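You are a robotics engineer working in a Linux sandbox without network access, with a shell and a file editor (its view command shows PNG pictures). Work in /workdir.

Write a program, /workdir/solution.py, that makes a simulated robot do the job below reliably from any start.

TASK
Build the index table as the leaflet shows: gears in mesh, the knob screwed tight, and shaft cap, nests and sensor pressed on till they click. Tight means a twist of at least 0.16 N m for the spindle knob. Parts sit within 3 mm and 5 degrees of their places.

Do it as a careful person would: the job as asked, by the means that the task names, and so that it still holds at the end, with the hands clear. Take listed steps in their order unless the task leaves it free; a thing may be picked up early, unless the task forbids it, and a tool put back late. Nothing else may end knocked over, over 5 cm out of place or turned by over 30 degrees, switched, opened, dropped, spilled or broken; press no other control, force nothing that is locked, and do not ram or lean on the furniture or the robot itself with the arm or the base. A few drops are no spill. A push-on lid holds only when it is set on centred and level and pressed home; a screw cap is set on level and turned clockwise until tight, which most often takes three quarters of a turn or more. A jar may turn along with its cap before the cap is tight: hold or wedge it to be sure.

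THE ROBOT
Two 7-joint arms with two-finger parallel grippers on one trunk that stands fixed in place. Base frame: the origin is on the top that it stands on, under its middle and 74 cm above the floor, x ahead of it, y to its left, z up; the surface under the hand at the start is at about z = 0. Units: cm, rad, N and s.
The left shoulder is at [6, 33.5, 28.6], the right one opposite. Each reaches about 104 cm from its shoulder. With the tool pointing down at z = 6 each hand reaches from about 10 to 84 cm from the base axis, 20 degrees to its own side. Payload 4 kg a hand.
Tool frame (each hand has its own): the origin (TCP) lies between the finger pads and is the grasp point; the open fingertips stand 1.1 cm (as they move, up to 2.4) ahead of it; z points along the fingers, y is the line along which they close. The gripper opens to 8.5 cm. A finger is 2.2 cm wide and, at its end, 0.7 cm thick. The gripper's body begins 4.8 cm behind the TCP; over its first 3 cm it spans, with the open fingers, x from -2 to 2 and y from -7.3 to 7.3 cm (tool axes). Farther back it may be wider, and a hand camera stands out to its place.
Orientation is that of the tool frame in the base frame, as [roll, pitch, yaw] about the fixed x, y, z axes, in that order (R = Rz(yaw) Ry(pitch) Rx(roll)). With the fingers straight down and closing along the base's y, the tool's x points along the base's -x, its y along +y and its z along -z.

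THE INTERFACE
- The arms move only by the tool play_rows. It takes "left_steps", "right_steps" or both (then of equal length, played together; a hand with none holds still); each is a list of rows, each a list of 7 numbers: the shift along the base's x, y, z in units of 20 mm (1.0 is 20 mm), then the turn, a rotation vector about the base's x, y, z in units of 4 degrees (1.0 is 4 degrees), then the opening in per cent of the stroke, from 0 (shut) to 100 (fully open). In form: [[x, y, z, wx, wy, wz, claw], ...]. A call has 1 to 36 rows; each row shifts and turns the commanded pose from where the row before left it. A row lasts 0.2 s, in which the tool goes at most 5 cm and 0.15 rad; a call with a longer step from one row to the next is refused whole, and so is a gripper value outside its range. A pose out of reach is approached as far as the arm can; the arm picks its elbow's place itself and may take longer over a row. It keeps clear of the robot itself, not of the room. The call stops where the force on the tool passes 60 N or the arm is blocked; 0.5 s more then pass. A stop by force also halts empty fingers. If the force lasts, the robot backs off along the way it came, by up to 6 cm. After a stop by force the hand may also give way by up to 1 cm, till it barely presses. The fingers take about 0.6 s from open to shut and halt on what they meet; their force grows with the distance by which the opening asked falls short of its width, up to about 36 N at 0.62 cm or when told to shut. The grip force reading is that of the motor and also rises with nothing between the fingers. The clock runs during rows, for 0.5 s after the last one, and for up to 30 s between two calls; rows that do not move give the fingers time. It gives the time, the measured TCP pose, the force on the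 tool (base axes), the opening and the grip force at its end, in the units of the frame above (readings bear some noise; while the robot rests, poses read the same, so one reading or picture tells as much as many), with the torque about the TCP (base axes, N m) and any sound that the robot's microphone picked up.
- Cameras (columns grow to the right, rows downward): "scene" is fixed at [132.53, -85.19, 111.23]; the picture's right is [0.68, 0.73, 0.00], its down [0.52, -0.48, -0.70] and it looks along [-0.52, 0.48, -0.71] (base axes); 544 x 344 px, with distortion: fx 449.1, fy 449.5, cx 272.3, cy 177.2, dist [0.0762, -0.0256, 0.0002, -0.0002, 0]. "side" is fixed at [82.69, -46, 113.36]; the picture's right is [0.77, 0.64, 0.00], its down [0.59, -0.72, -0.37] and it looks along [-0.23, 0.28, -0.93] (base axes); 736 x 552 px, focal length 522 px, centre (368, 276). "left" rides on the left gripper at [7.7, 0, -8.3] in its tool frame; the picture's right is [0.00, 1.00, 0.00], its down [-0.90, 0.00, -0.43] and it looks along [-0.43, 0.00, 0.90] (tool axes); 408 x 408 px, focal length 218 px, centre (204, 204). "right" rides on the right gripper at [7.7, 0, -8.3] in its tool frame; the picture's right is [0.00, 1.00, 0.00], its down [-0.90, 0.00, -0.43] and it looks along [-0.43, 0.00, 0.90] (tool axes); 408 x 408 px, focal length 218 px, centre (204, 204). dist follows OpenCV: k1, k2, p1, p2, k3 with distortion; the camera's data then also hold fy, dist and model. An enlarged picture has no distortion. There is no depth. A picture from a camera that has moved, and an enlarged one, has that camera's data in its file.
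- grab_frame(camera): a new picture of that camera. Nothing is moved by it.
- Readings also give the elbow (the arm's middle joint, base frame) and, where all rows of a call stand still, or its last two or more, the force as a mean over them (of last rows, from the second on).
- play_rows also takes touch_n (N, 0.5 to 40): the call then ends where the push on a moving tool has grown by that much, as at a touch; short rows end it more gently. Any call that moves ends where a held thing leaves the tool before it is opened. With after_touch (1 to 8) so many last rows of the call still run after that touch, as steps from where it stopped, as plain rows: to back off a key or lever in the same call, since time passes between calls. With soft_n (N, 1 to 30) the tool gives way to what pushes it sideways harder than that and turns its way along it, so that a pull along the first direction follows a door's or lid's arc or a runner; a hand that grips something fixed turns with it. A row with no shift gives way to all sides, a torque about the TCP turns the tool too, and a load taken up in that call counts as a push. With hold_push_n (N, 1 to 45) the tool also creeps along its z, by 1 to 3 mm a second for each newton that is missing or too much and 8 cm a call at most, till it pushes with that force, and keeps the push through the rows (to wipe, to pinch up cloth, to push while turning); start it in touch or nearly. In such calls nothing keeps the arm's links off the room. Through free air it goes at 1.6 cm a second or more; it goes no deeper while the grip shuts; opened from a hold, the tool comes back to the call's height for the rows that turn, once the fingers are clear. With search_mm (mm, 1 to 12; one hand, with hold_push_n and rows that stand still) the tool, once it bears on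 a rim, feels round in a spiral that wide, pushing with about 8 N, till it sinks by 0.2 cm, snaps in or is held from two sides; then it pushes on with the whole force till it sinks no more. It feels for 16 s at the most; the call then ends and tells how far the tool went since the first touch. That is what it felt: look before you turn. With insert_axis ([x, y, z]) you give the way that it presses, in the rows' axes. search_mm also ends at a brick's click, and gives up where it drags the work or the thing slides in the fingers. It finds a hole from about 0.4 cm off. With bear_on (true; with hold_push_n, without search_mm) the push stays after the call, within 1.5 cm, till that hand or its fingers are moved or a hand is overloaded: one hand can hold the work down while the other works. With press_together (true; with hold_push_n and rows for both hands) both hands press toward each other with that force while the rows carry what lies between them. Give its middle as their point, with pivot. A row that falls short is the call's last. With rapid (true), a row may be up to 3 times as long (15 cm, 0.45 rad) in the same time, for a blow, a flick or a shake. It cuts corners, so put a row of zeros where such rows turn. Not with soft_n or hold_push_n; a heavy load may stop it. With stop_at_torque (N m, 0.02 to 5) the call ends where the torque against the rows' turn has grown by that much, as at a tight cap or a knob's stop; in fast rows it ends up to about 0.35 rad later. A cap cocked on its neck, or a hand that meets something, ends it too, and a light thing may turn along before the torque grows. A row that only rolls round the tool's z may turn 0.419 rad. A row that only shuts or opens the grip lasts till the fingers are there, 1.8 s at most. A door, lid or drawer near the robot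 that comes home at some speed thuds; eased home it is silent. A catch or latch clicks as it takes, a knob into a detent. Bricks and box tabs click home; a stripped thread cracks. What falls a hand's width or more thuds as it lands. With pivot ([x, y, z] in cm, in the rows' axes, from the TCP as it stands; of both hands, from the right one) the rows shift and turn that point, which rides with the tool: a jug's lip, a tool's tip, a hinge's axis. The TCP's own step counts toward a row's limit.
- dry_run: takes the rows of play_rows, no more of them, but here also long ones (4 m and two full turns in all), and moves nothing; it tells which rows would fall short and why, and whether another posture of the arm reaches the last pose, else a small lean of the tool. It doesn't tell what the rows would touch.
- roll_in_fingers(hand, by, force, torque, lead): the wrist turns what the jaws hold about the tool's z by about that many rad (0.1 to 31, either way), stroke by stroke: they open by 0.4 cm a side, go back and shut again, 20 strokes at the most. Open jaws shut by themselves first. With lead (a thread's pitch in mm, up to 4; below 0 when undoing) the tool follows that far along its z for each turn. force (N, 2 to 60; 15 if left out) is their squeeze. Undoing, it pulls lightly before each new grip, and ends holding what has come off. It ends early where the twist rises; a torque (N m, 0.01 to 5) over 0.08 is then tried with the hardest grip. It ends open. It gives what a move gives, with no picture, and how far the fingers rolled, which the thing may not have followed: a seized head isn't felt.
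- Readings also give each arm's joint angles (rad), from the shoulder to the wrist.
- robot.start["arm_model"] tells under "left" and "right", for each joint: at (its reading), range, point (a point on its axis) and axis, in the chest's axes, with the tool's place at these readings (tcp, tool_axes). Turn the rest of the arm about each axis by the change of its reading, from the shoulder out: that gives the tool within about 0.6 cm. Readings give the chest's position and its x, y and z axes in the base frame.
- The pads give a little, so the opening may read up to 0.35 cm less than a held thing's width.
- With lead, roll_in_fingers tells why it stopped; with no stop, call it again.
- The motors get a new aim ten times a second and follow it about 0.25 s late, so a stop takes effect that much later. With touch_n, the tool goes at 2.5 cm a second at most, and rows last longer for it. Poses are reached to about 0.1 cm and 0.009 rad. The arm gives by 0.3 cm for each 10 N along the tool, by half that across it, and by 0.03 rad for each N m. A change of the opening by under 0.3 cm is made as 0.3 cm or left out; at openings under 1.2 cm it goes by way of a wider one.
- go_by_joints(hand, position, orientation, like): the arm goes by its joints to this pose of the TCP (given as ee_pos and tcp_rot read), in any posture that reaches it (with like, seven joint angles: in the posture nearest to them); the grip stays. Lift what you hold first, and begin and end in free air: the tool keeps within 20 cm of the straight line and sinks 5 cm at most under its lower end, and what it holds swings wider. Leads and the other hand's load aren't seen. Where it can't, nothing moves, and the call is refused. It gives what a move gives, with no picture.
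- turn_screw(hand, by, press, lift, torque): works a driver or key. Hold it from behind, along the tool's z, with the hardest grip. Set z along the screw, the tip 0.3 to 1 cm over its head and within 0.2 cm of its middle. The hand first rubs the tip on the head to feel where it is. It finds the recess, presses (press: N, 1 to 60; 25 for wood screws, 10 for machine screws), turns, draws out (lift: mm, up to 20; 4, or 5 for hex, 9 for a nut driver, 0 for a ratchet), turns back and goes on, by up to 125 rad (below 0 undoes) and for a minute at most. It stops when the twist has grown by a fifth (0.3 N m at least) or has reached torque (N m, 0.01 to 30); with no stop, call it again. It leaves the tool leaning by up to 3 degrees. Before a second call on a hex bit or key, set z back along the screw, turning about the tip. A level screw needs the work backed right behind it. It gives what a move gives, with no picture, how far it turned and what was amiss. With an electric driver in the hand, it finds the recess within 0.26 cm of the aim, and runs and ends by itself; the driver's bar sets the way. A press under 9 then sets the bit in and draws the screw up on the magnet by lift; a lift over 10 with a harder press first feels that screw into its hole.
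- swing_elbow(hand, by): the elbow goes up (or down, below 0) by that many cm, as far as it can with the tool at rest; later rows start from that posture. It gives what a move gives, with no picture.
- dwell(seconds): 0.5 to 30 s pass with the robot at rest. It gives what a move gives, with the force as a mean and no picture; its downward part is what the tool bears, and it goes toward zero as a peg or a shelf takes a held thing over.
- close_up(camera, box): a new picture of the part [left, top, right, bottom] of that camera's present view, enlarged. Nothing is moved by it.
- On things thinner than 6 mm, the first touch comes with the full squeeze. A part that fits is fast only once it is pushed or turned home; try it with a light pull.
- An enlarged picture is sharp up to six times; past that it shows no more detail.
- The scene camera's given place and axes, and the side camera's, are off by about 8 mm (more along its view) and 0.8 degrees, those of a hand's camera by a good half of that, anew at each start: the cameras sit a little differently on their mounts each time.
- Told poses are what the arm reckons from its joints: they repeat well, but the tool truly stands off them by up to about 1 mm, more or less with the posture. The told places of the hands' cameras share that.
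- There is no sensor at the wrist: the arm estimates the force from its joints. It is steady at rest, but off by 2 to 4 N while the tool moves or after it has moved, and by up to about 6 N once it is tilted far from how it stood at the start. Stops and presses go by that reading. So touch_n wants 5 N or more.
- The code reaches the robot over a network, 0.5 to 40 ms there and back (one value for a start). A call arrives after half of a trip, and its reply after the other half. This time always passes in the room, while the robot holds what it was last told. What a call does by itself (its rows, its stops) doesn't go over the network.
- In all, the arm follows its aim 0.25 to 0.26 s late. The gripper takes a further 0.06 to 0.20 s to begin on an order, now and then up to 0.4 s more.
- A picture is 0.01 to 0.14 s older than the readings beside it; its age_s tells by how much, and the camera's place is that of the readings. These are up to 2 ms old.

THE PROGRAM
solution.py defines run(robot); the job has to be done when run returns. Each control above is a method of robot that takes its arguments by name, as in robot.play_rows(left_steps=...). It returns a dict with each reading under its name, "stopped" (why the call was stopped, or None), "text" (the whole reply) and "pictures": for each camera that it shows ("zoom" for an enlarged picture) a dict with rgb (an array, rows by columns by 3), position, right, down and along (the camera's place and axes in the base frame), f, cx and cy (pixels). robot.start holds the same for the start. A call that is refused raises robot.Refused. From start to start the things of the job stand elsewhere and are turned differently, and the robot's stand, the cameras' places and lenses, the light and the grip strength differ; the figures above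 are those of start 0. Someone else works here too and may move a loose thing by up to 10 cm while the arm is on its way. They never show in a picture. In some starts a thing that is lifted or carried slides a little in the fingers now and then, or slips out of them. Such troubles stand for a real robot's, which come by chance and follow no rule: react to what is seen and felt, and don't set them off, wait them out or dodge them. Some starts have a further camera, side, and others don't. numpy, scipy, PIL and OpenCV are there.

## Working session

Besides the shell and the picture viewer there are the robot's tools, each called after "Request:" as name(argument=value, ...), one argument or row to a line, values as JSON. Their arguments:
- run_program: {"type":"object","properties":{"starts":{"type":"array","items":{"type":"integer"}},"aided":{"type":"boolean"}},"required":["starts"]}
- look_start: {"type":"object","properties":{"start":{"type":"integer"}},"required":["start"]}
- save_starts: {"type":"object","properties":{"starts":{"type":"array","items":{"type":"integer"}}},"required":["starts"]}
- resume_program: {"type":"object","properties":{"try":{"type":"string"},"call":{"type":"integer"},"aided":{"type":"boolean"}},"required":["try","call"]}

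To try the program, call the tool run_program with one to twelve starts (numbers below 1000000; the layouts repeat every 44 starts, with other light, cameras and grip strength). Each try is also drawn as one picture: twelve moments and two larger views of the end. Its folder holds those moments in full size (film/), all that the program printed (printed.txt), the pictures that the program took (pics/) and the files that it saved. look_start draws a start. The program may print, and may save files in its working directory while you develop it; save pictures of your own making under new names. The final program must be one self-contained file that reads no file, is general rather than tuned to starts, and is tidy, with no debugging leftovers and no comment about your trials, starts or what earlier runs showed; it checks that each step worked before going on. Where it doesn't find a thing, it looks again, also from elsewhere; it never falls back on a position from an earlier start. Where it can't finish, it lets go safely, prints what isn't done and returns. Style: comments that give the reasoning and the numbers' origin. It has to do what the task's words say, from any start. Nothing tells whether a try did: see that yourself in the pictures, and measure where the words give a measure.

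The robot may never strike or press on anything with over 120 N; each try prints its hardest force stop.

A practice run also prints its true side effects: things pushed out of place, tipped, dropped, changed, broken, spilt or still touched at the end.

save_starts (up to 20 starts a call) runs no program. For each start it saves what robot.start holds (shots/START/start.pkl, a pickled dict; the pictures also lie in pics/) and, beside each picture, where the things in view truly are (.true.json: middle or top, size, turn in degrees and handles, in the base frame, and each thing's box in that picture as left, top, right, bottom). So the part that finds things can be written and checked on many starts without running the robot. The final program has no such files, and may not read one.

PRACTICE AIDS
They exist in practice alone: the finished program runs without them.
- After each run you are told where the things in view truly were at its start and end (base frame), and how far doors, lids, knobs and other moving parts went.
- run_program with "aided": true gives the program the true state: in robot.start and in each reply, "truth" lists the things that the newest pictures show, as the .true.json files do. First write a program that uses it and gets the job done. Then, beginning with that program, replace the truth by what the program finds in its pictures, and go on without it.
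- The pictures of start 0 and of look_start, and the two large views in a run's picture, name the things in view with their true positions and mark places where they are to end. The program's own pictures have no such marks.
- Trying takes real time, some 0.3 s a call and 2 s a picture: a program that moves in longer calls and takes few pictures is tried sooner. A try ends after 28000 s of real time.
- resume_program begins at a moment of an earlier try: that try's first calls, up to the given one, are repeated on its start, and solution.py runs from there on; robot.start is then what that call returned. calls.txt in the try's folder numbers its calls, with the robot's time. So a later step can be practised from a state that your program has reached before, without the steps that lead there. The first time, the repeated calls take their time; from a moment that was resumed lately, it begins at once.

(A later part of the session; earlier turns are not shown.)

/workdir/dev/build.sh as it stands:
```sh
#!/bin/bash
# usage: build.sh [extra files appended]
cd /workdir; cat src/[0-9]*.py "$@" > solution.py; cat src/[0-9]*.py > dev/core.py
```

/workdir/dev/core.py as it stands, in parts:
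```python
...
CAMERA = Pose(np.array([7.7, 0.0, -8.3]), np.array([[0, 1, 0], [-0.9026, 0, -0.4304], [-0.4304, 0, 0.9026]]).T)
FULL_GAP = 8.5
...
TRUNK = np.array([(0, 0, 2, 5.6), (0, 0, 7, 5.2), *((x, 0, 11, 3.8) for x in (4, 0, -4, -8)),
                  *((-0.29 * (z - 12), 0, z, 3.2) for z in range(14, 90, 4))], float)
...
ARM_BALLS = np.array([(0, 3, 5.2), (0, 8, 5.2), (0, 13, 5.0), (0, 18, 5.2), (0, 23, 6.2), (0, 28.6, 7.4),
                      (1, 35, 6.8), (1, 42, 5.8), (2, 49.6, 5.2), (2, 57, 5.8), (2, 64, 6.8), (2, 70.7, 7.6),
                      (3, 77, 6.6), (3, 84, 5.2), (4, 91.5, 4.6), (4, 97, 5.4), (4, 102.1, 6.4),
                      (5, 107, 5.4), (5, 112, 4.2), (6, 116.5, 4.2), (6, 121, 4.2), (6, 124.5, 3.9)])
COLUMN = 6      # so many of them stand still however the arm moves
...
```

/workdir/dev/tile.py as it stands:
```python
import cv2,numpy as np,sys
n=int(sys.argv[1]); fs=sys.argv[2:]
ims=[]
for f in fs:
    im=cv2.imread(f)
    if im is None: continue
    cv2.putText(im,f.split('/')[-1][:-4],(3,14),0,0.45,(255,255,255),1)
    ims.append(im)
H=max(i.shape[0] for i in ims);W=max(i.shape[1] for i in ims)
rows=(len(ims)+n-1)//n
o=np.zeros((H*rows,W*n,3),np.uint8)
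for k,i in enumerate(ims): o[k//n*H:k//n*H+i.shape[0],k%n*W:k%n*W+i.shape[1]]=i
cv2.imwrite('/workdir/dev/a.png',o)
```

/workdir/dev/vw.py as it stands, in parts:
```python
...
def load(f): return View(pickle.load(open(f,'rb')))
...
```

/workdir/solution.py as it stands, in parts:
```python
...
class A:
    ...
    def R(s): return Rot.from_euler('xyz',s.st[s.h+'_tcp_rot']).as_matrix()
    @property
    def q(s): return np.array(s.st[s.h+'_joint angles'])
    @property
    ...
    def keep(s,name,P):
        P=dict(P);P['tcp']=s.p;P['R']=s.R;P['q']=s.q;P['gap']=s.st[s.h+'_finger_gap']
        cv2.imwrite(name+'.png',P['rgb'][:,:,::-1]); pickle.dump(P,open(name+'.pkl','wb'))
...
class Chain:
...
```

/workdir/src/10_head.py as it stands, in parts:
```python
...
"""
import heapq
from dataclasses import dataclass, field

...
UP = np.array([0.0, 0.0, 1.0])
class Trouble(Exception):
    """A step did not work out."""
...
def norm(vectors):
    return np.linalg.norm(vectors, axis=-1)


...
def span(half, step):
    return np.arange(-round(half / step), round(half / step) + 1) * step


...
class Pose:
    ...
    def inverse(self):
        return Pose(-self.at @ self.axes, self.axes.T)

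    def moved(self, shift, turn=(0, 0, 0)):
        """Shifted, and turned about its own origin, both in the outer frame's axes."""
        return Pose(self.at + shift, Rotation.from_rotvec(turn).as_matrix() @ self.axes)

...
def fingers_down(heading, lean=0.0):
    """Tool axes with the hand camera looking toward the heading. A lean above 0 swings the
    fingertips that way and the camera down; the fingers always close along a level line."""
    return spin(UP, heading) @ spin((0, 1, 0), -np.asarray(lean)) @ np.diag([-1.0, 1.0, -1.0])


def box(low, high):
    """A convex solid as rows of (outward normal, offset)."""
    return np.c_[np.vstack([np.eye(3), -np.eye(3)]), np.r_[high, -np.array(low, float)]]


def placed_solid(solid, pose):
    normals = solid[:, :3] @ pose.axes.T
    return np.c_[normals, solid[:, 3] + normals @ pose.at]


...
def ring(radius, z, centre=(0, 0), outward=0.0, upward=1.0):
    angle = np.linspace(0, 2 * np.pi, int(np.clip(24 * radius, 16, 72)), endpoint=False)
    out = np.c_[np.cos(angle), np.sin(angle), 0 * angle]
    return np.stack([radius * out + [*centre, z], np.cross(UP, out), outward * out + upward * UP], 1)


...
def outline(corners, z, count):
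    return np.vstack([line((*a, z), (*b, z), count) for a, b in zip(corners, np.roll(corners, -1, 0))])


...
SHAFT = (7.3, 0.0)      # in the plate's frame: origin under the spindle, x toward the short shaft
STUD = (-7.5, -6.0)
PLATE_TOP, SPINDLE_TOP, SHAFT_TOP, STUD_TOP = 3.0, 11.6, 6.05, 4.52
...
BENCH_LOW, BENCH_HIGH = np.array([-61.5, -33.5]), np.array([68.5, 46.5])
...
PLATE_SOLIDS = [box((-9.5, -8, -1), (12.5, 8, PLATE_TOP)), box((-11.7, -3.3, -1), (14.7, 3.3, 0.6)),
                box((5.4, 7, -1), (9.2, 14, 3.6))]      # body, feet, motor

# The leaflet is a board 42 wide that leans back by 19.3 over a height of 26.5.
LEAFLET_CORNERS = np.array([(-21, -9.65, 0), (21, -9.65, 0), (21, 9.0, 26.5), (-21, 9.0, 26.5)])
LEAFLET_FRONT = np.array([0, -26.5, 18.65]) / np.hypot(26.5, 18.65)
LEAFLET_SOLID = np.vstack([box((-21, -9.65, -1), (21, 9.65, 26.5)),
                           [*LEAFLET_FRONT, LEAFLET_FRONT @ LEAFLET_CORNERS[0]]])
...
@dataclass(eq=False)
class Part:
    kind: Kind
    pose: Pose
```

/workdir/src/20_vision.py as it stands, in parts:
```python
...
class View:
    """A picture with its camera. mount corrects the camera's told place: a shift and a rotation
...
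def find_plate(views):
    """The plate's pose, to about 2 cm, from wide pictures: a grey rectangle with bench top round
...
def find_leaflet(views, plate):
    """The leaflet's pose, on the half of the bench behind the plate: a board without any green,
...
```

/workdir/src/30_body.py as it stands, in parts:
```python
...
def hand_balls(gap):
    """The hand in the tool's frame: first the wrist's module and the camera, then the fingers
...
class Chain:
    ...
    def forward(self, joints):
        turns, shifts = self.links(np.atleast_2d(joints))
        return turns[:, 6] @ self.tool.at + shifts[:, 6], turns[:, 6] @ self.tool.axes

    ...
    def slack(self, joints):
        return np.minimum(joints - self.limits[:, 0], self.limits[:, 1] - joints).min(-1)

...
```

View /workdir/start0/pics/000_side.png

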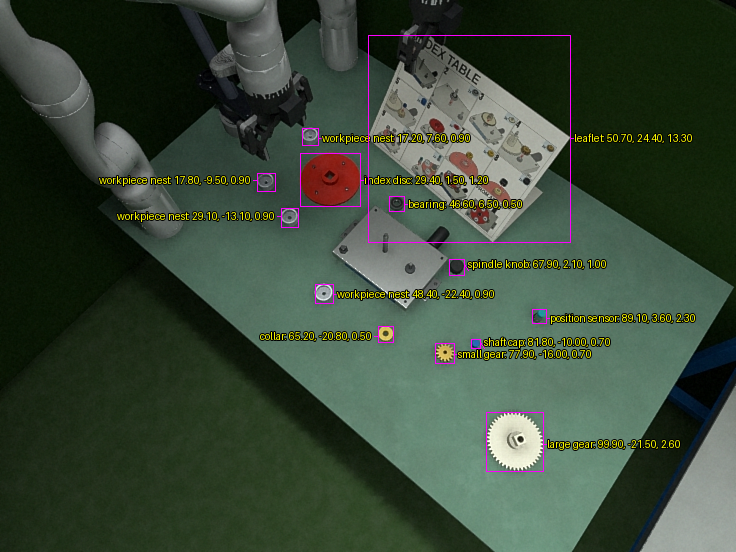

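View /workdir/start0/pics/000_scene.png

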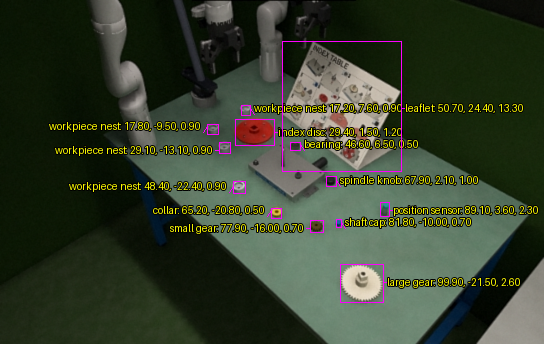

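```bash
cd /workdir; python3 -c "
import json
print(json.dumps(json.load(open('shots/0/pics/000_side.true.json')))[:3000])
"; ls runs/005_start0 runs/006_start4; cat runs/006_start4/printed.txt | head -50; cat dev/geo.py
```

```text
{"time_s": 0.0, "things": [{"name": "bearing", "centre": [46.6, 6.5, 0.5], "size": [3.6, 3.6, 1.0], "yaw": 147.0, "tilt": 0, "foot_top_z": [0.0, 1.0], "box": [389, 196, 404, 211]}, {"name": "large gear", "centre": [99.9, -21.5, 2.6], "size": [11.5, 11.5, 5.1], "yaw": 61.0, "tilt": 0, "foot_top_z": [0.0, 5.1], "box": [486, 412, 543, 471]}, {"name": "small gear", "centre": [77.9, -16.0, 0.7], "size": [4.0, 3.9, 1.4], "yaw": 22.0, "tilt": 0, "foot_top_z": [0.0, 1.4], "box": [435, 343, 454, 363]}, {"name": "index disc", "centre": [29.4, 1.5, 1.2], "size": [14.9, 14.9, 2.3], "yaw": 2.0, "tilt": 0, "foot_top_z": [0.0, 2.3], "box": [300, 153, 360, 206]}, {"name": "collar", "centre": [65.2, -20.8, 0.5], "size": [3.2, 3.2, 1.0], "yaw": -174.0, "tilt": 0, "foot_top_z": [0.0, 1.1], "box": [378, 326, 393, 342]}, {"name": "shaft cap", "centre": [81.8, -10.0, 0.7], "size": [1.8, 1.8, 1.4], "yaw": 135.0, "tilt": 0, "foot_top_z": [0.0, 1.4], "box": [471, 339, 480, 348]}, {"name": "spindle knob", "centre": [67.9, 2.1, 1.0], "size": [3.2, 3.2, 1.9], "yaw": 101.0, "tilt": 0, "foot_top_z": [0.0, 1.9], "box": [449, 259, 464, 275]}, {"name": "position sensor", "centre": [89.1, 3.6, 2.3], "size": [2.0, 2.0, 4.6], "yaw": -167.0, "tilt": 0, "foot_top_z": [0.0, 4.6], "box": [532, 309, 546, 323]}, {"name": "workpiece nest", "centre": [29.1, -13.1, 0.9], "size": [4.0, 4.0, 1.8], "yaw": 166.0, "tilt": 0, "foot_top_z": [0.0, 1.8], "box": [281, 208, 298, 227]}, {"name": "workpiece nest", "centre": [48.4, -22.4, 0.9], "size": [4.0, 4.0, 1.8], "yaw": -161.0, "tilt": 0, "foot_top_z":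 [0.0, 1.8], "box": [315, 284, 333, 303]}, {"name": "workpiece nest", "centre": [17.8, -9.5, 0.9], "size": [4.0, 4.0, 1.8], "yaw": 101.0, "tilt": 0, "foot_top_z": [0.0, 1.8], "box": [257, 173, 275, 191]}, {"name": "workpiece nest", "centre": [17.2, 7.6, 0.9], "size": [4.0, 4.0, 1.8], "yaw": -125.0, "tilt": 0, "foot_top_z": [0.0, 1.8], "box": [302, 128, 318, 145]}, {"name": "leaflet", "centre": [50.7, 24.4, 13.3], "size": [42.0, 19.3, 26.5], "yaw": -5.0, "tilt": 0, "foot_top_z": [0.0, 26.5], "box": [368, 35, 570, 242]}]}
runs/005_start0:
b0.pkl
b0.png
b1.pkl
b1.png
b2.pkl
b2.png
b3.pkl
b3.png
b4.pkl
b4.png
b5.pkl
b5.png
b6.pkl
b6.png
bearing.pkl
bearing.png
bearing_z.pkl
bearing_z.png
bs0.pkl
bs0.png
bs1.pkl
bs1.png
bs2.pkl
bs2.png
bs3.pkl
bs3.png
bs4.pkl
bs4.png
bs5.pkl
bs5.png
bs6.pkl
bs6.png
bz0.pkl
bz0.png
bz1.pkl
bz1.png
bz2.pkl
bz2.png
bz3.pkl
bz3.png
bz4.pkl
bz4.png
bz5.pkl
bz5.png
bz6.pkl
bz6.png
calls.txt
cap.pkl
cap.png
cap_z.pkl
cap_z.png
collar.pkl
collar.png
collar_z.pkl
collar_z.png
disc.pkl
disc.png
disc_z.pkl
disc_z.png
film
film.png
knob.pkl
knob.png
knob_z.pkl
knob_z.png
nest.pkl
nest.png
nest_z.pkl
nest_z.png
pics
printed.txt
small.pkl
small.png
small_z.pkl
small_z.png
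solution.py

runs/006_start4:
b1.pkl
b1.png
b2.pkl
b2.png
b3.pkl
b3.png
b5.pkl
b5.png
b6.pkl
b6.png
b7.pkl
b7.png
calls.txt
cap0.pkl
cap0.png
cap1.pkl
cap1.png
disc0.pkl
disc0.png
disc1.pkl
disc1.png
f0.pkl
f0.png
f100.pkl
f100.png
f20.pkl
f20.png
f50.pkl
f50.png
film
film.png
fz0.pkl
fz0.png
fz100.pkl
fz100.png
fz20.pkl
fz20.png
fz50.pkl
fz50.png
hand_scene.pkl
hand_scene.png
hand_side.pkl
hand_side.png
knob0.pkl
knob0.png
knob1.pkl
knob1.png
large1.pkl
large1.png
pics
printed.txt
s1.pkl
s1.png
s2.pkl
s2.png
s3.pkl
s3.png
s5.pkl
s5.png
s6.pkl
s6.png
s7.pkl
s7.png
sensor0.pkl
sensor0.png
sensor1.pkl
sensor1.png
small0.pkl
small0.png
small1.pkl
small1.png
solution.py
trunk0.pkl
trunk0.png
trunk1.pkl
trunk1.png
trunk2.pkl
trunk2.png
go real 4.7 sim 7.8 dp [ 0.01 -0.01  0.02] dr [-0.002  0.001 -0.   ] dq [-0.14  0.01 -0.14 -0.01  0.    0.   -0.01] None
no ik [61.27673908  0.07004232 23.79520155] [[ 0.61631867  1.14829769  0.          0.14153947  0.13362096  2.0673499
  -2.54309062]]
go real 10.0 sim 20.7 dp [ 0.01 -0.03 -0.04] dr [0.002 0.004 0.   ] dq [ 0.    0.    0.01 -0.   -0.01  0.    0.01] None
zoom 1.2248306274414062
go real 4.4 sim 4.9 dp [0.03 0.03 0.03] dr [ 0.001 -0.002  0.001] dq [-0.01 -0.   -0.01  0.    0.   -0.   -0.  ] None
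zoom 0.6496891975402832
go real 4.5 sim 5.7 dp [-0.05 -0.02 -0.01] dr [-0.002  0.001 -0.   ] dq [-0.01  0.   -0.03 -0.    0.02 -0.   -0.01] None
zoom 0.9196224212646484
no ik [64.30553424 -5.47413002 23.79520155] [[ 0.36273823  1.17060566  0.          0.14153947 -0.13006361  2.07024344
   2.56351615]]
go real 2.8 sim 3.4 dp [-0.02  0.02 -0.03] dr [-0.003 -0.003  0.003] dq [ 0.    0.    0.    0.    0.01 -0.   -0.  ] None
zoom 0.6521291732788086
go real 7.7 sim 9.8 dp [-0.01 -0.04 -0.02] dr [-0.    -0.001  0.002] dq [ 0.01  0.    0.02  0.   -0.01  0.    0.01] None
zoom 1.0293309688568115
go real 2.3 sim 2.8 dp [ 0.03 -0.03  0.  ] dr [-0.004 -0.002 -0.004] dq [-0.01 -0.   -0.02  0.    0.02 -0.01 -0.01] None
zoom 0.6683402061462402
go real 2.8 sim 3.4 dp [0.   0.03 0.05] dr [ 0.     0.002 -0.002] dq [ 0.  0.  0. -0. -0.  0. -0.] None
no ik [79.74649267  1.86315464 18.07441257] [[ 0.47648163  1.2730428   0.          0.14153947  0.08430004  1.8069724
  -2.50481103]]
go real 3.4 sim 3.7 dp [0.05 0.   0.01] dr [-0.001 -0.001 -0.001] dq [ 0.  0. -0. -0.  0. -0. -0.] None
go real 3.4 sim 3.7 dp [ 0.03  0.03 -0.03] dr [0.001 0.001 0.001] dq [ 0.01  0.    0.05 -0.01 -0.05  0.    0.01] None
go real 3.2 sim 3.8 dp [-0.02  0.01 -0.  ] dr [0.001 0.001 0.004] dq [-0.    0.   -0.   -0.    0.01  0.   -0.  ] None
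go real 3.4 sim 4.2 dp [-0.01  0.    0.03] dr [-0.001  0.001 -0.002] dq [ 0.02  0.    0.04 -0.   -0.02  0.    0.01] None
go real 4.2 sim 5.1 dp [ 0.04 -0.04  0.06] dr [-0.003 -0.002 -0.002] dq [-0. -0. -0.  0.  0. -0.  0.] None
go real 3.8 sim 4.3 dp [ 0.03 -0.01 -0.03] dr [0.002 0.001 0.   ] dq [ 0.    0.    0.01 -0.   -0.02 -0.    0.01] None
go real 3.0 sim 3.5 dp [-0.01 -0.    0.02] dr [-0.001 -0.    -0.001] dq [-0. -0. -0.  0.  0. -0. -0.] None
go real 4.0 sim 4.3 dp [-0.06  0.03  0.02] dr [-0.001 -0.001  0.003] dq [ 0.02 -0.    0.03  0.   -0.02 -0.    0.02] None
go real 5.5 sim 6.0 dp [ 0.01 -0.04 -0.05] dr [ 0.003  0.002 -0.001] dq [-0.  0. -0. -0.  0.  0. -0.] None
go real 5.9 sim 6.4 dp [0.03 0.03 0.01] dr [-0.001 -0.001  0.001] dq [ 0.  0.  0. -0.  0.  0. -0.] None
go real 5.7 sim 6.5 dp [ 0.01 -0.05  0.02] dr [-0.001  0.004  0.003] dq [-0.01  0.   -0.01 -0.    0.01 -0.   -0.01] None
go real 3.8 sim 3.7 dp [-0.03 -0.01 -0.03] dr [-0.003 -0.     0.   ] dq [-0.  0. -0.  0.  0. -0. -0.] None
no ik [40, -25, 40] [[-0.12520154  0.79734438  0.          1.08723285 -0.63728391  2.4276313
  -0.62776303]]
go real 1.8 sim 1.9 dp [-0.01  0.02 -0.02] dr [-0.001  0.    -0.004] dq [ 0. -0.  0.  0. -0. -0.  0.] None
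go real 2.3 sim 2.5 dp [ 0.   -0.01  0.  ] dr [-0.     0.003  0.004] dq [ 0.01  0.    0.01 -0.   -0.01  0.    0.01] None
100 t 111.2 p [55.0, -35.01, 14.97] r [3.14, 0.0, -0.638] F [-1.1, 2.5, -1.3] T [-0.47, -0.19, -0.01] gap 8.51 0.0 q [-0.033, 0.581, 0.014, 1.59, -0.007, 0.969, -0.588] el [29.11, -34.3, 63.72] None
50 t 112.6 p [55.0, -35.01, 14.97] r [3.14, 0.0, -0.638] F [-1.1, 2.6, -1.4] T [-0.47, -0.2, -0.01] gap 4.25 0.1 q [-0.033, 0.581, 0.014, 1.59, -0.009, 0.969, -0.588] el [29.11, -34.3, 63.72] None
20 t 114.0 p [55.0, -35.01, 14.97] r [3.14, 0.0, -0.638] F [-1.2, 2.6, -1.3] T [-0.47, -0.21, -0.01] gap 1.76 0.0 q [-0.033, 0.583, 0.014, 1.59, -0.009, 0.969, -0.588] el [29.11, -34.3, 63.72] None
0 t 115.2 p [55.0, -35.01, 14.96] r [3.14, 0.0, -0.638] F [-1.1, 2.5, -1.3] T [-0.47, -0.2, -0.01] gap 0.0 32.8 q [-0.033, 0.583, 0.014, 1.59, -0.009, 0.969, -0.588] el [29.11, -34.3, 63.72] None
import sys; sys.path.insert(0,'/workdir/dev')
from vw import *
from scipy.spatial.transform import Rotation as Rot
from scipy.optimize import least_squares
from scipy.ndimage import map_coordinates
np.set_printoptions(precision=3,suppress=True,linewidth=160)
def ring(c,r,z,n=40,a0=0,a1=2*np.pi):
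    a=np.linspace(a0,a1,n,endpoint=False); return np.c_[c[0]+r*np.cos(a),c[1]+r*np.sin(a),np.full(n,z)],np.c_[-np.sin(a),np.cos(a),np.zeros(n)]
def seg(a,b,n=20):
    a=np.array(a,float);b=np.array(b,float);t=(np.arange(n)+.5)[:,None]/n*.9+.05; return a+t*(b-a),np.tile((b-a)/np.linalg.norm(b-a),(n,1))
def poly(P,z,n=10): 
    return cat([seg([*P[i],z],[*P[(i+1)%len(P)],z],n) for i in range(len(P))])
def cat(L): return np.vstack([l[0] for l in L]),np.vstack([l[1] for l in L])
def place(m,x,y,a,z=0):
    R=Rot.from_euler('z',a).as_matrix(); return m[0]@R.T+[x,y,z],m[1]@R.T
def sides(c,r,z0,z1,C,n=10):
    d=np.array(C[:2])-c[:2]; L=np.linalg.norm(d); a=np.arctan2(d[1],d[0]); h=np.arccos(min(r/L,1))
    return cat([seg([c[0]+r*np.cos(a+s*h),c[1]+r*np.sin(a+s*h),z0],[c[0]+r*np.cos(a+s*h),c[1]+r*np.sin(a+s*h),z1],n) for s in (1,-1)])
def corrected(v,e):
    if not hasattr(v,'C0'): v.C0=v.C.copy(); v.R0=v.R.copy()
    v.C=v.C0+v.R0.T@e[:3]; v.R=Rot.from_rotvec(e[3:]).as_matrix().T@v.R0; return v
def edges(v,X,T,reach):
    if not hasattr(v,'img'): v.img=cv2.GaussianBlur(v.rgb.astype(np.float32),(0,0),0.9)
    u=v.px(X); t=v.px(X+0.01*T)-u; t/=np.linalg.norm(t,axis=1,keepdims=True)+1e-9; n=np.c_[t[:,1],-t[:,0]]
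    s=np.arange(-reach-1,reach+1.01,0.5)
    pr=0
    for k in (-1.5,0,1.5):
        g=(u[:,None]+s[None,:,None]*n[:,None]+k*t[:,None]).astype(np.float32); pr=pr+cv2.remap(v.img,g[...,0],g[...,1],cv2.INTER_CUBIC)/3
    d=np.linalg.norm(pr[:,2:]-pr[:,:-2],axis=2); s=s[1:-1]
    pk=(d[:,1:-1]>=d[:,2:])&(d[:,1:-1]>d[:,:-2]); sc=pk*np.sqrt(d[:,1:-1])*np.exp(-.7*(s[1:-1]/reach)**2); i=sc.argmax(1)+1; r=np.arange(len(u))
    a,b,c=d[r,i-1],d[r,i],d[r,i+1]; off=s[i]+0.25*(a-c)/np.minimum(a-2*b+c,-1e-6)
    H,W=v.rgb.shape[:2]; ok=(u>reach+2).all(1)&(u[:,0]<W-reach-3)&(u[:,1]<H-reach-3)&(sc.max(1)>0)&(b>2.5)
    return u+np.where(ok,off,0)[:,None]*n,n,ok
def fit(views,model,x0,free,reaches=(8,5,3,2,2),prior={}):
    x=dict(x0)
    for reach in reaches:
        obs=[edges(v,*model(x,v),reach) for v in views]
        def res(y):
            z=dict(x);z.update(zip(free,y)); out=[]
            for v,(u,n,ok) in zip(views,obs):
                X=model(z,v)[0]; out.append((((v.px(X)-u)*n).sum(1))[ok])
            return np.concatenate(out+[[(z[k]-x0[k])/prior.get(k,3.) for k in free]])
        r=least_squares(res,[x[k] for k in free],loss='cauchy',f_scale=reach/4); x.update(zip(free,r.x))
    print('rms',np.median(np.abs(r.fun)),len(r.fun),{k:round(float(x[k]),4) for k in free}); return x
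def draw(views,model,x,f='/workdir/dev/a.png',n=4,k=1):
    ims=[]
    for v in views:
        im=cv2.resize((255*(v.rgb[:,:,::-1]/255.)**.7).astype(np.uint8),None,fx=k,fy=k); X=model(x,v)[0]
        for u in (v.px(X)+.5)*k-.5:
            if np.abs(u).max()<5000: cv2.circle(im,(int(u[0]*16),int(u[1]*16)),8,(255,0,255),-1,cv2.LINE_AA,4)
        ims.append(im)
    while len(ims)%n: ims.append(ims[0]*0)
    cv2.imwrite(f,np.vstack([np.hstack(ims[i:i+n]) for i in range(0,len(ims),n)]))
```

```bash
cd /workdir; python3 dev/tile.py 4 runs/005_start0/{bearing,bearing_z,collar_z,nest_z,knob_z,cap_z,bz0,bs0}.png runs/006_start4/{f100,f20,sensor0,large1}.png; cat runs/005_start0/calls.txt | head -20
```

```text
1 2.0 s play_rows
2 2.0 s grab_frame
3 2.1 s close_up
4 2.1 s close_up
5 3.9 s play_rows
6 3.9 s grab_frame
7 4.0 s close_up
8 4.0 s close_up
9 6.1 s play_rows
10 6.2 s grab_frame
11 6.2 s close_up
12 6.2 s close_up
13 9.1 s play_rows
14 9.2 s grab_frame
15 9.2 s close_up
16 9.3 s close_up
17 11.0 s play_rows
18 11.1 s grab_frame
19 11.1 s close_up
20 11.2 s close_up
```

View /workdir/dev/a.png

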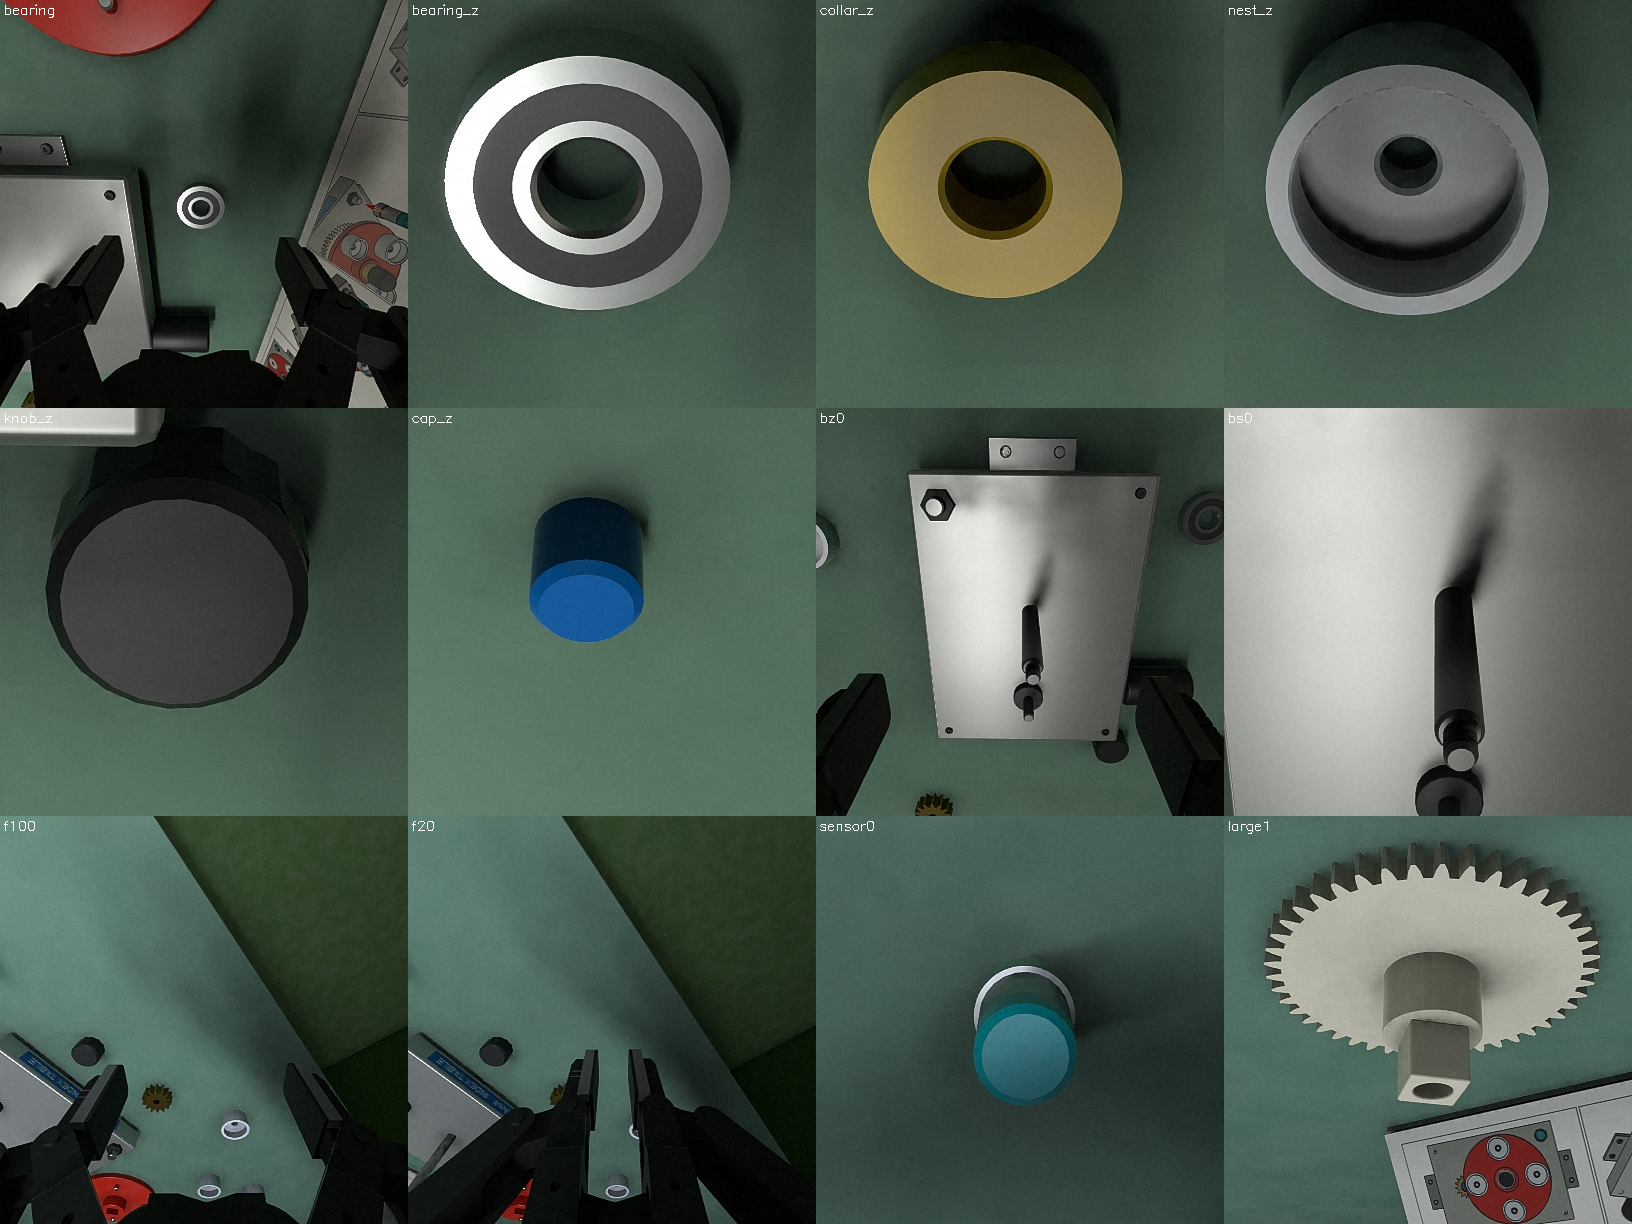

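```bash
cd /workdir; python3 - <<'E'
import re
s=open('src/10_head.py').read()
s=s.replace("import heapq\n","").replace("from scipy.spatial.transform import Rotation","from scipy.sparse.csgraph import dijkstra\nfrom scipy.spatial.transform import Rotation")
s=s.replace("""                box((5.4, 7, -1), (9.2, 14, 3.6))]      # body, feet, motor
""","""                box((5.4, 7, -1), (9.2, 14, 3.6))]      # body, feet, motor
PLATE_POSTS = [(0, 0, 0.6, SPINDLE_TOP), (*SHAFT, 0.4, SHAFT_TOP), (*SHAFT, 1.2, 3.8),
               (*STUD, 0.6, STUD_TOP), (*STUD, 1.2, 3.5)]       # x, y, radius, top
WALLS = [np.array([[1, 0, 0, BENCH_LOW[0] - 1]]), np.array([[0, -1, 0, -BENCH_HIGH[1] - 1]])]
""")
s=s.replace('''class Part:
    kind: Kind
    pose: Pose
''','''class Part:
    kind: Kind
    pose: Pose

    @property
    def middle(self):
        return self.pose(self.kind.height / 2 * UP)

    def posts(self):
        """Upright cylinders (x, y, radius, top) that enclose it."""
        if self.pose.tilt < 0.2:
            return [(*self.pose.at[:2], radius, self.pose.at[2] + top) for radius, top in self.kind.body]
        reach = np.hypot(self.kind.radius, self.kind.height / 2)
        return [(*self.middle[:2], reach, 2 * self.middle[2])]

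    def balls(self):
        """Balls (x, y, z, radius) that enclose it; a wide part gets rings of small ones."""
        radius, height = self.kind.radius, self.kind.height
        if radius < 3:
            return np.array([[*self.middle, np.hypot(radius, height / 2)]])
        rims = np.vstack([ring(radius - 1, 0.5)[::4, 0], ring(radius - 3.2, 0.5)[::8, 0]])
        return np.vstack([np.c_[self.pose(rims), np.full(len(rims), 1.4)], [*self.middle, 3.0]])
''')
open('src/10_head.py','w').write(s)
E
cat > src/40_arm.py <<'E'
# ---------------------------------------------------------------- the bench and the arms

TALLEST = 5.2       # no loose part, seen or not, is taller
HOVER = 9.0         # the hand travels at least so far above where it takes a part
SWIVEL = 2.3        # with the last joint turned further, the arm swings its elbow out to spare it


class Bench:
    """What stands where."""

    def __init__(self, plate, leaflet):
        self.plate, self.leaflet, self.loose, self.built = plate, leaflet, [], []

    def solids(self):
        return [placed_solid(s, self.plate) for s in PLATE_SOLIDS + WALLS] + [placed_solid(LEAFLET_SOLID, self.leaflet)]

    def posts(self, without=None):
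        posts = [(*self.plate((x, y, 0))[:2], radius, top) for x, y, radius, top in PLATE_POSTS]
        return np.array(posts + [p for part in self.loose + self.built if part is not without for p in part.posts()])

    def distance(self, points, without=None):
        """From the points to the nearest thing on the bench, or to a wall."""
        posts = self.posts(without)
        aside = norm(points[..., None, :2] - posts[:, :2]) - posts[:, 2]
        above = points[..., 2:] - posts[:, 3]
        nearest = np.hypot(np.maximum(aside, 0), np.maximum(above, 0)).min(-1)
        for solid in self.solids():
            nearest = np.minimum(nearest, (points @ solid[:, :3].T - solid[:, 3]).max(-1))
        return nearest

    def inset(self, points):
        """How far the points lie inside the bench's outline."""
        local = self.plate.inverse()(points)[..., :2]
        return np.minimum(local - BENCH_LOW, BENCH_HIGH - local).min(-1)


def between(balls, others):
    """The least distance of each set of balls from the other balls."""
    centres = balls[..., :3]
    squared = (centres ** 2).sum(-1)[..., None] - 2 * centres @ others[:, :3].T + (others[:, :3] ** 2).sum(-1)
    return (np.sqrt(np.maximum(squared, 0)) - balls[..., 3:] - others[:, 3]).min((-1, -2))


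class Link:
    """The robot's controls, and the newest readings that they gave."""

    def __init__(self, robot):
        self.robot, self.now = robot, robot.start

    def call(self, control, **arguments):
        self.now = {**self.now, **getattr(self.robot, control)(**arguments)}
        return self.now


class Arm:
    def __init__(self, link, side):
        self.link, self.side, self.chain = link, side, Chain(link.now, side)
        self.bench = self.other = None
        self.opening = FULL_GAP         # as last ordered
        self.held = None                # a part, with its pose in the tool's frame
        self.mount = np.zeros(6)        # the correction of the camera's told place
        self.plate = None               # the plate as this arm measured it
        self.bench_tint = None

    def reading(self, name):
        return np.array(self.link.now[f"{self.side}_{name}"], float)

    @property
    def pose(self):
        return Pose(self.reading("ee_pos"), Rotation.from_euler("xyz", self.reading("tcp_rot")).as_matrix())

    @property
    def joints(self):
        return self.reading("joint angles")

    @property
    def gap(self):
        return float(self.reading("finger_gap"))

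    def in_tool(self):
        return np.vstack([hand_balls(self.gap)] + ([self.held.balls()] if self.held else []))

    def balls(self):
        return self.chain.balls(self.joints, self.in_tool())[0]

    # -------- what is in reach

    def clearance(self, joints, in_tool, floor, without=None):
        """For each set of joints the least room round the arm. The links' places are known less
        well than the hand's, so they count as 1.5 thicker."""
        balls = self.chain.balls(joints, in_tool)
        balls[:, :len(ARM_BALLS) - 3, 3] += 1.5
        moving, column = balls[:, COLUMN:], self.balls()[:COLUMN]
        free = np.minimum(self.bench.distance(moving[..., :3], without), moving[..., 2] - floor) - moving[..., 3]
        return np.min([free.min(1), between(moving, np.vstack([TRUNK, self.other.balls()])) - 1,
                       between(balls[:, ARM_BALLS[:, 0].searchsorted(4):], column) - 1], 0)

    def rate(self, places, axes, gaps, rise, without=None):
        """How good it is to work at each of these tool poses, coming from rise above, with the
        fingers at any of the gaps: the room, less a cost for strained joints; -inf if it can't."""
        places, axes = np.broadcast_arrays(np.reshape(places, (-1, 3, 1)), np.reshape(axes, (-1, 3, 3)))
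        worth, live = np.full(len(places), -np.inf), np.arange(len(places))
        hand = np.vstack([hand_balls(gap) for gap in gaps])
        room, strain = np.full(len(places), 2.0), np.zeros(len(places))
        for lift in np.unique([0, rise / 3, 2 * rise / 3, rise]):
            joints, fine = self.chain.inverse(places[live, :, 0] + lift * UP, axes[live])
            fine &= np.abs(joints[:, 6]) < SWIVEL
            live, joints = live[fine], joints[fine]
            if len(live):
                room[live] = np.minimum(room[live], self.clearance(joints, hand, -2.0, without))
                tight = np.maximum(0.7 - joints[:, 3], 0) + np.maximum(0.4 - self.chain.slack(joints), 0)
                strain[live] = np.maximum(strain[live], 3 * tight + 0.1 * joints[:, 6] ** 2)
                low = (self.chain.balls(joints, hand) @ (0, 0, 1, -1))[:, COLUMN:].min(1)
                live = live[(room[live] > 0.1) & (low > -0.1)]
            if not len(live):
                return worth
        worth[live] = (room - strain)[live]
        return worth

    # -------- moving

    def play(self, poses, **options):
        """One row to each pose; gives why the move was stopped, if it was."""
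        rows, last = [], self.pose
        for pose in poses:
            turn = Rotation.from_matrix(pose.axes @ last.axes.T).as_rotvec()
            rows.append([*map(float, (pose.at - last.at) / 2), *map(float, np.degrees(turn) / 4),
                         float(100 * self.opening / FULL_GAP)])
            last = pose
        for first in range(0, len(rows), 36):
            stopped = self.link.call("play_rows", **{f"{self.side}_steps": rows[first:first + 36]}, **options)["stopped"]
            if stopped:
                return stopped
        return None

    def line(self, goal, step=3.0, **options):
        start = self.pose
        shift, turn = goal.at - start.at, Rotation.from_matrix(goal.axes @ start.axes.T).as_rotvec()
        count = int(max(norm(shift) / step, norm(turn) / 0.13)) + 1
        return self.play([start.moved(shift * k / count, turn * k / count) for k in range(1, count + 1)], **options)

    def settle(self, goal):
        """A short free move, with what is left over made up: a move alone is only good to 0.1."""
        for _ in range(3):
            if self.line(goal, 2.0):
                raise Trouble("the hand met something")
            if norm(self.pose.at - goal.at) < 0.03:
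                return

    def set_gap(self, gap):
        self.opening = min(gap, FULL_GAP)
        self.play([self.pose])

    def sweep(self, a, b):
        """Joints along the straight way between two postures, close enough to be rows."""
        places, axes = self.chain.forward(np.linspace(a, b, 9))
        turns = Rotation.from_matrix(axes[1:] @ axes[:-1].transpose(0, 2, 1)).magnitude()
        count = int(8 * max(norm(np.diff(places, axis=0)).max() / 4.2, turns.max() / 0.135)) + 1
        return np.linspace(a, b, count + 1)[1:]

    def route(self, goal):
        """Postures that lead to the goal with room all round: the shortest way through random
        postures, whose legs are checked only when they come up."""
        start, hand, random = self.joints, self.in_tool(), np.random.default_rng(0)
        nodes, checked = np.array([start, goal]), {}
        margin = min(2.5, self.clearance(nodes, hand, TALLEST).min() - 0.3)
        for count, scatter in ((0, 0), (60, 0.25), (120, 0.5), (240, 0.9)):
            extra = start + np.clip(random.uniform(-0.3, 1.3, (count, 1)), 0, 1) * (goal - start)
            extra += scatter * random.normal(size=(count, 7)) * (0.8, 0.7, 0, 0.8, 0.3, 0.6, 0.3)
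            extra = extra[(self.chain.slack(extra) > 0.2) & (extra[:, 3] > 0.5) & (np.abs(extra[:, 6]) < SWIVEL)]
            if len(extra):
                nodes = np.vstack([nodes, extra[self.clearance(extra, hand, TALLEST) > margin + 1]])
            cost = 0.1 + norm((nodes[:, None] - nodes) * (1, 1, 1, 0.7, 0.6, 0.6, 0.3)) ** 1.2
            for (a, b), free in checked.items():
                cost[a, b] = cost[b, a] = cost[a, b] if free else 0
            for _ in range(60):
                before, way = dijkstra(cost, indices=0, return_predecessors=True)[1], [1]
                while way[-1] > 0:
                    way.append(before[way[-1]])
                if way[-1] < 0:
                    break
                for a, b in zip(way, way[1:]):
                    if (a, b) not in checked:
                        checked[a, b] = self.clearance(self.sweep(nodes[a], nodes[b]), hand, TALLEST).min() > margin
                    if not checked[a, b]:
                        cost[a, b] = cost[b, a] = 0
                        break
                else:
                    return nodes[way[::-1]]
        raise Trouble(f"the {self.side} arm finds no free way")

    def travel(self, goal):
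        """To a tool pose in free air, by a way that keeps the whole arm clear."""
        joints, fine = self.chain.inverse(goal.at, goal.axes)
        if not fine[0]:
            raise Trouble(f"the {self.side} arm can't reach there")
        way = self.route(joints[0])
        places, axes = self.chain.forward(np.vstack([self.sweep(a, b) for a, b in zip(way, way[1:])]))
        if self.play([*map(Pose, places[:-1], axes[:-1]), goal]):
            raise Trouble(f"the {self.side} arm was stopped on its way")

    def park(self):
        """Folded up beside its own column, where it is least in the other arm's way."""
        headings = span(2.6, 0.2)
        places = self.chain.shoulder * (1, 1, 0) + np.c_[30 * np.cos(headings), 30 * np.sin(headings), 0 * headings + 24]
        axes = fingers_down(headings + np.pi)
        joints, fine = self.chain.inverse(places, axes)
        room = np.where(fine, self.clearance(joints, self.in_tool(), TALLEST), -np.inf)
        outward = np.sign(self.chain.shoulder[1]) * np.pi / 2
        best = np.argmax(np.minimum(room, 5) - np.abs(headings - outward))
        if norm(self.pose.at - places[best]) > 2:
            self.travel(Pose(places[best], axes[best]))

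    # -------- looking

    def camera(self, pose=None):
        return (pose or self.pose) * CAMERA

    def view(self, picture):
        hidden = [TRUNK + (0, 0, 0, 1), self.other.balls() + (0, 0, 0, 1),
                  self.chain.balls(self.joints, hand_balls(self.gap))[0]]
        return View(picture, self.mount, np.vstack(hidden), self.bench.solids(), self.bench_tint)

    def look(self):
        return self.view(self.link.call("grab_frame", camera=self.side)["pictures"][self.side])

    def zoom(self, point, radius):
        """An enlarged picture of what lies within the radius of a point."""
        wide = self.link.robot.start["pictures"][self.side]
        size, local = len(wide["rgb"]), self.camera().inverse()(point)
        depth = max(local[2], 1.0)
        half = np.clip(wide["f"] * radius / depth, size / 12, size / 2)     # sharp up to six times
        middle = np.clip(local[:2] / depth * wide["f"] + (wide["cx"], wide["cy"]), half, size - half)
        corners = [int(round(value)) for value in (*(middle - half), *(middle + half))]
        return self.view(self.link.call("close_up", camera=self.side, box=corners)["pictures"]["zoom"])


E
cat > dev/x1.py <<'E'
import time
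np.set_printoptions(precision=2,suppress=True,linewidth=200)
def run(robot):
    t0=time.time(); print('real start',t0)
    link=Link(robot); L,R=Arm(link,'left'),Arm(link,'right'); L.other,R.other=R,L
    B=np.vstack([TRUNK,L.balls(),R.balls()])
    V={c:View(p,balls=B+[0,0,0,1.0 if c in('scene','side') else .4]) for c,p in robot.start['pictures'].items()}
    P,sc=find_plate(V.values()); Lf,sl=find_leaflet(list(V.values()),P)
    L.bench=R.bench=Bench(P,Lf)
    def rep(a,t):
        q,ok=a.chain.inverse(a.pose.at,a.pose.axes)
        print(t,a.side,'t',link.now['time'],'real %.1f'%(time.time()-t0),'q',a.joints,'dq',a.joints-q[0],'F',a.reading('wrist_force'))
    for a in (L,R):
        rep(a,'start'); a.park(); rep(a,'park')
    rng=np.random.default_rng(1)
    a=R
    n=0
    while n<10:
        p=P([rng.uniform(-40,50),rng.uniform(-30,15),rng.uniform(11,20)]); h=rng.uniform(-3.14,3.14); lean=rng.choice([0,0,-0.8,0.5])
        ax=fingers_down(h,lean)
        if a.rate(p,ax,[8.5],0)[0]<0: continue
        g=Pose(p,ax); n+=1
        t=time.time(); a.travel(g); rep(a,'go %s lean %.1f'%(p,lean))
        for k in range(3):
            print('    err',(a.pose.at-g.at).round(3),Rotation.from_matrix(a.pose.axes@g.axes.T).as_rotvec()*1000)
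            if n<4 and k<2: a.line(g)
            else: break
    a.park(); rep(a,'park')
    print(link.now['text']); print('real end',time.time())
E
dev/build.sh dev/x1.py; python3 -c "import ast;ast.parse(open('solution.py').read())"
```

```text
(no output)
```

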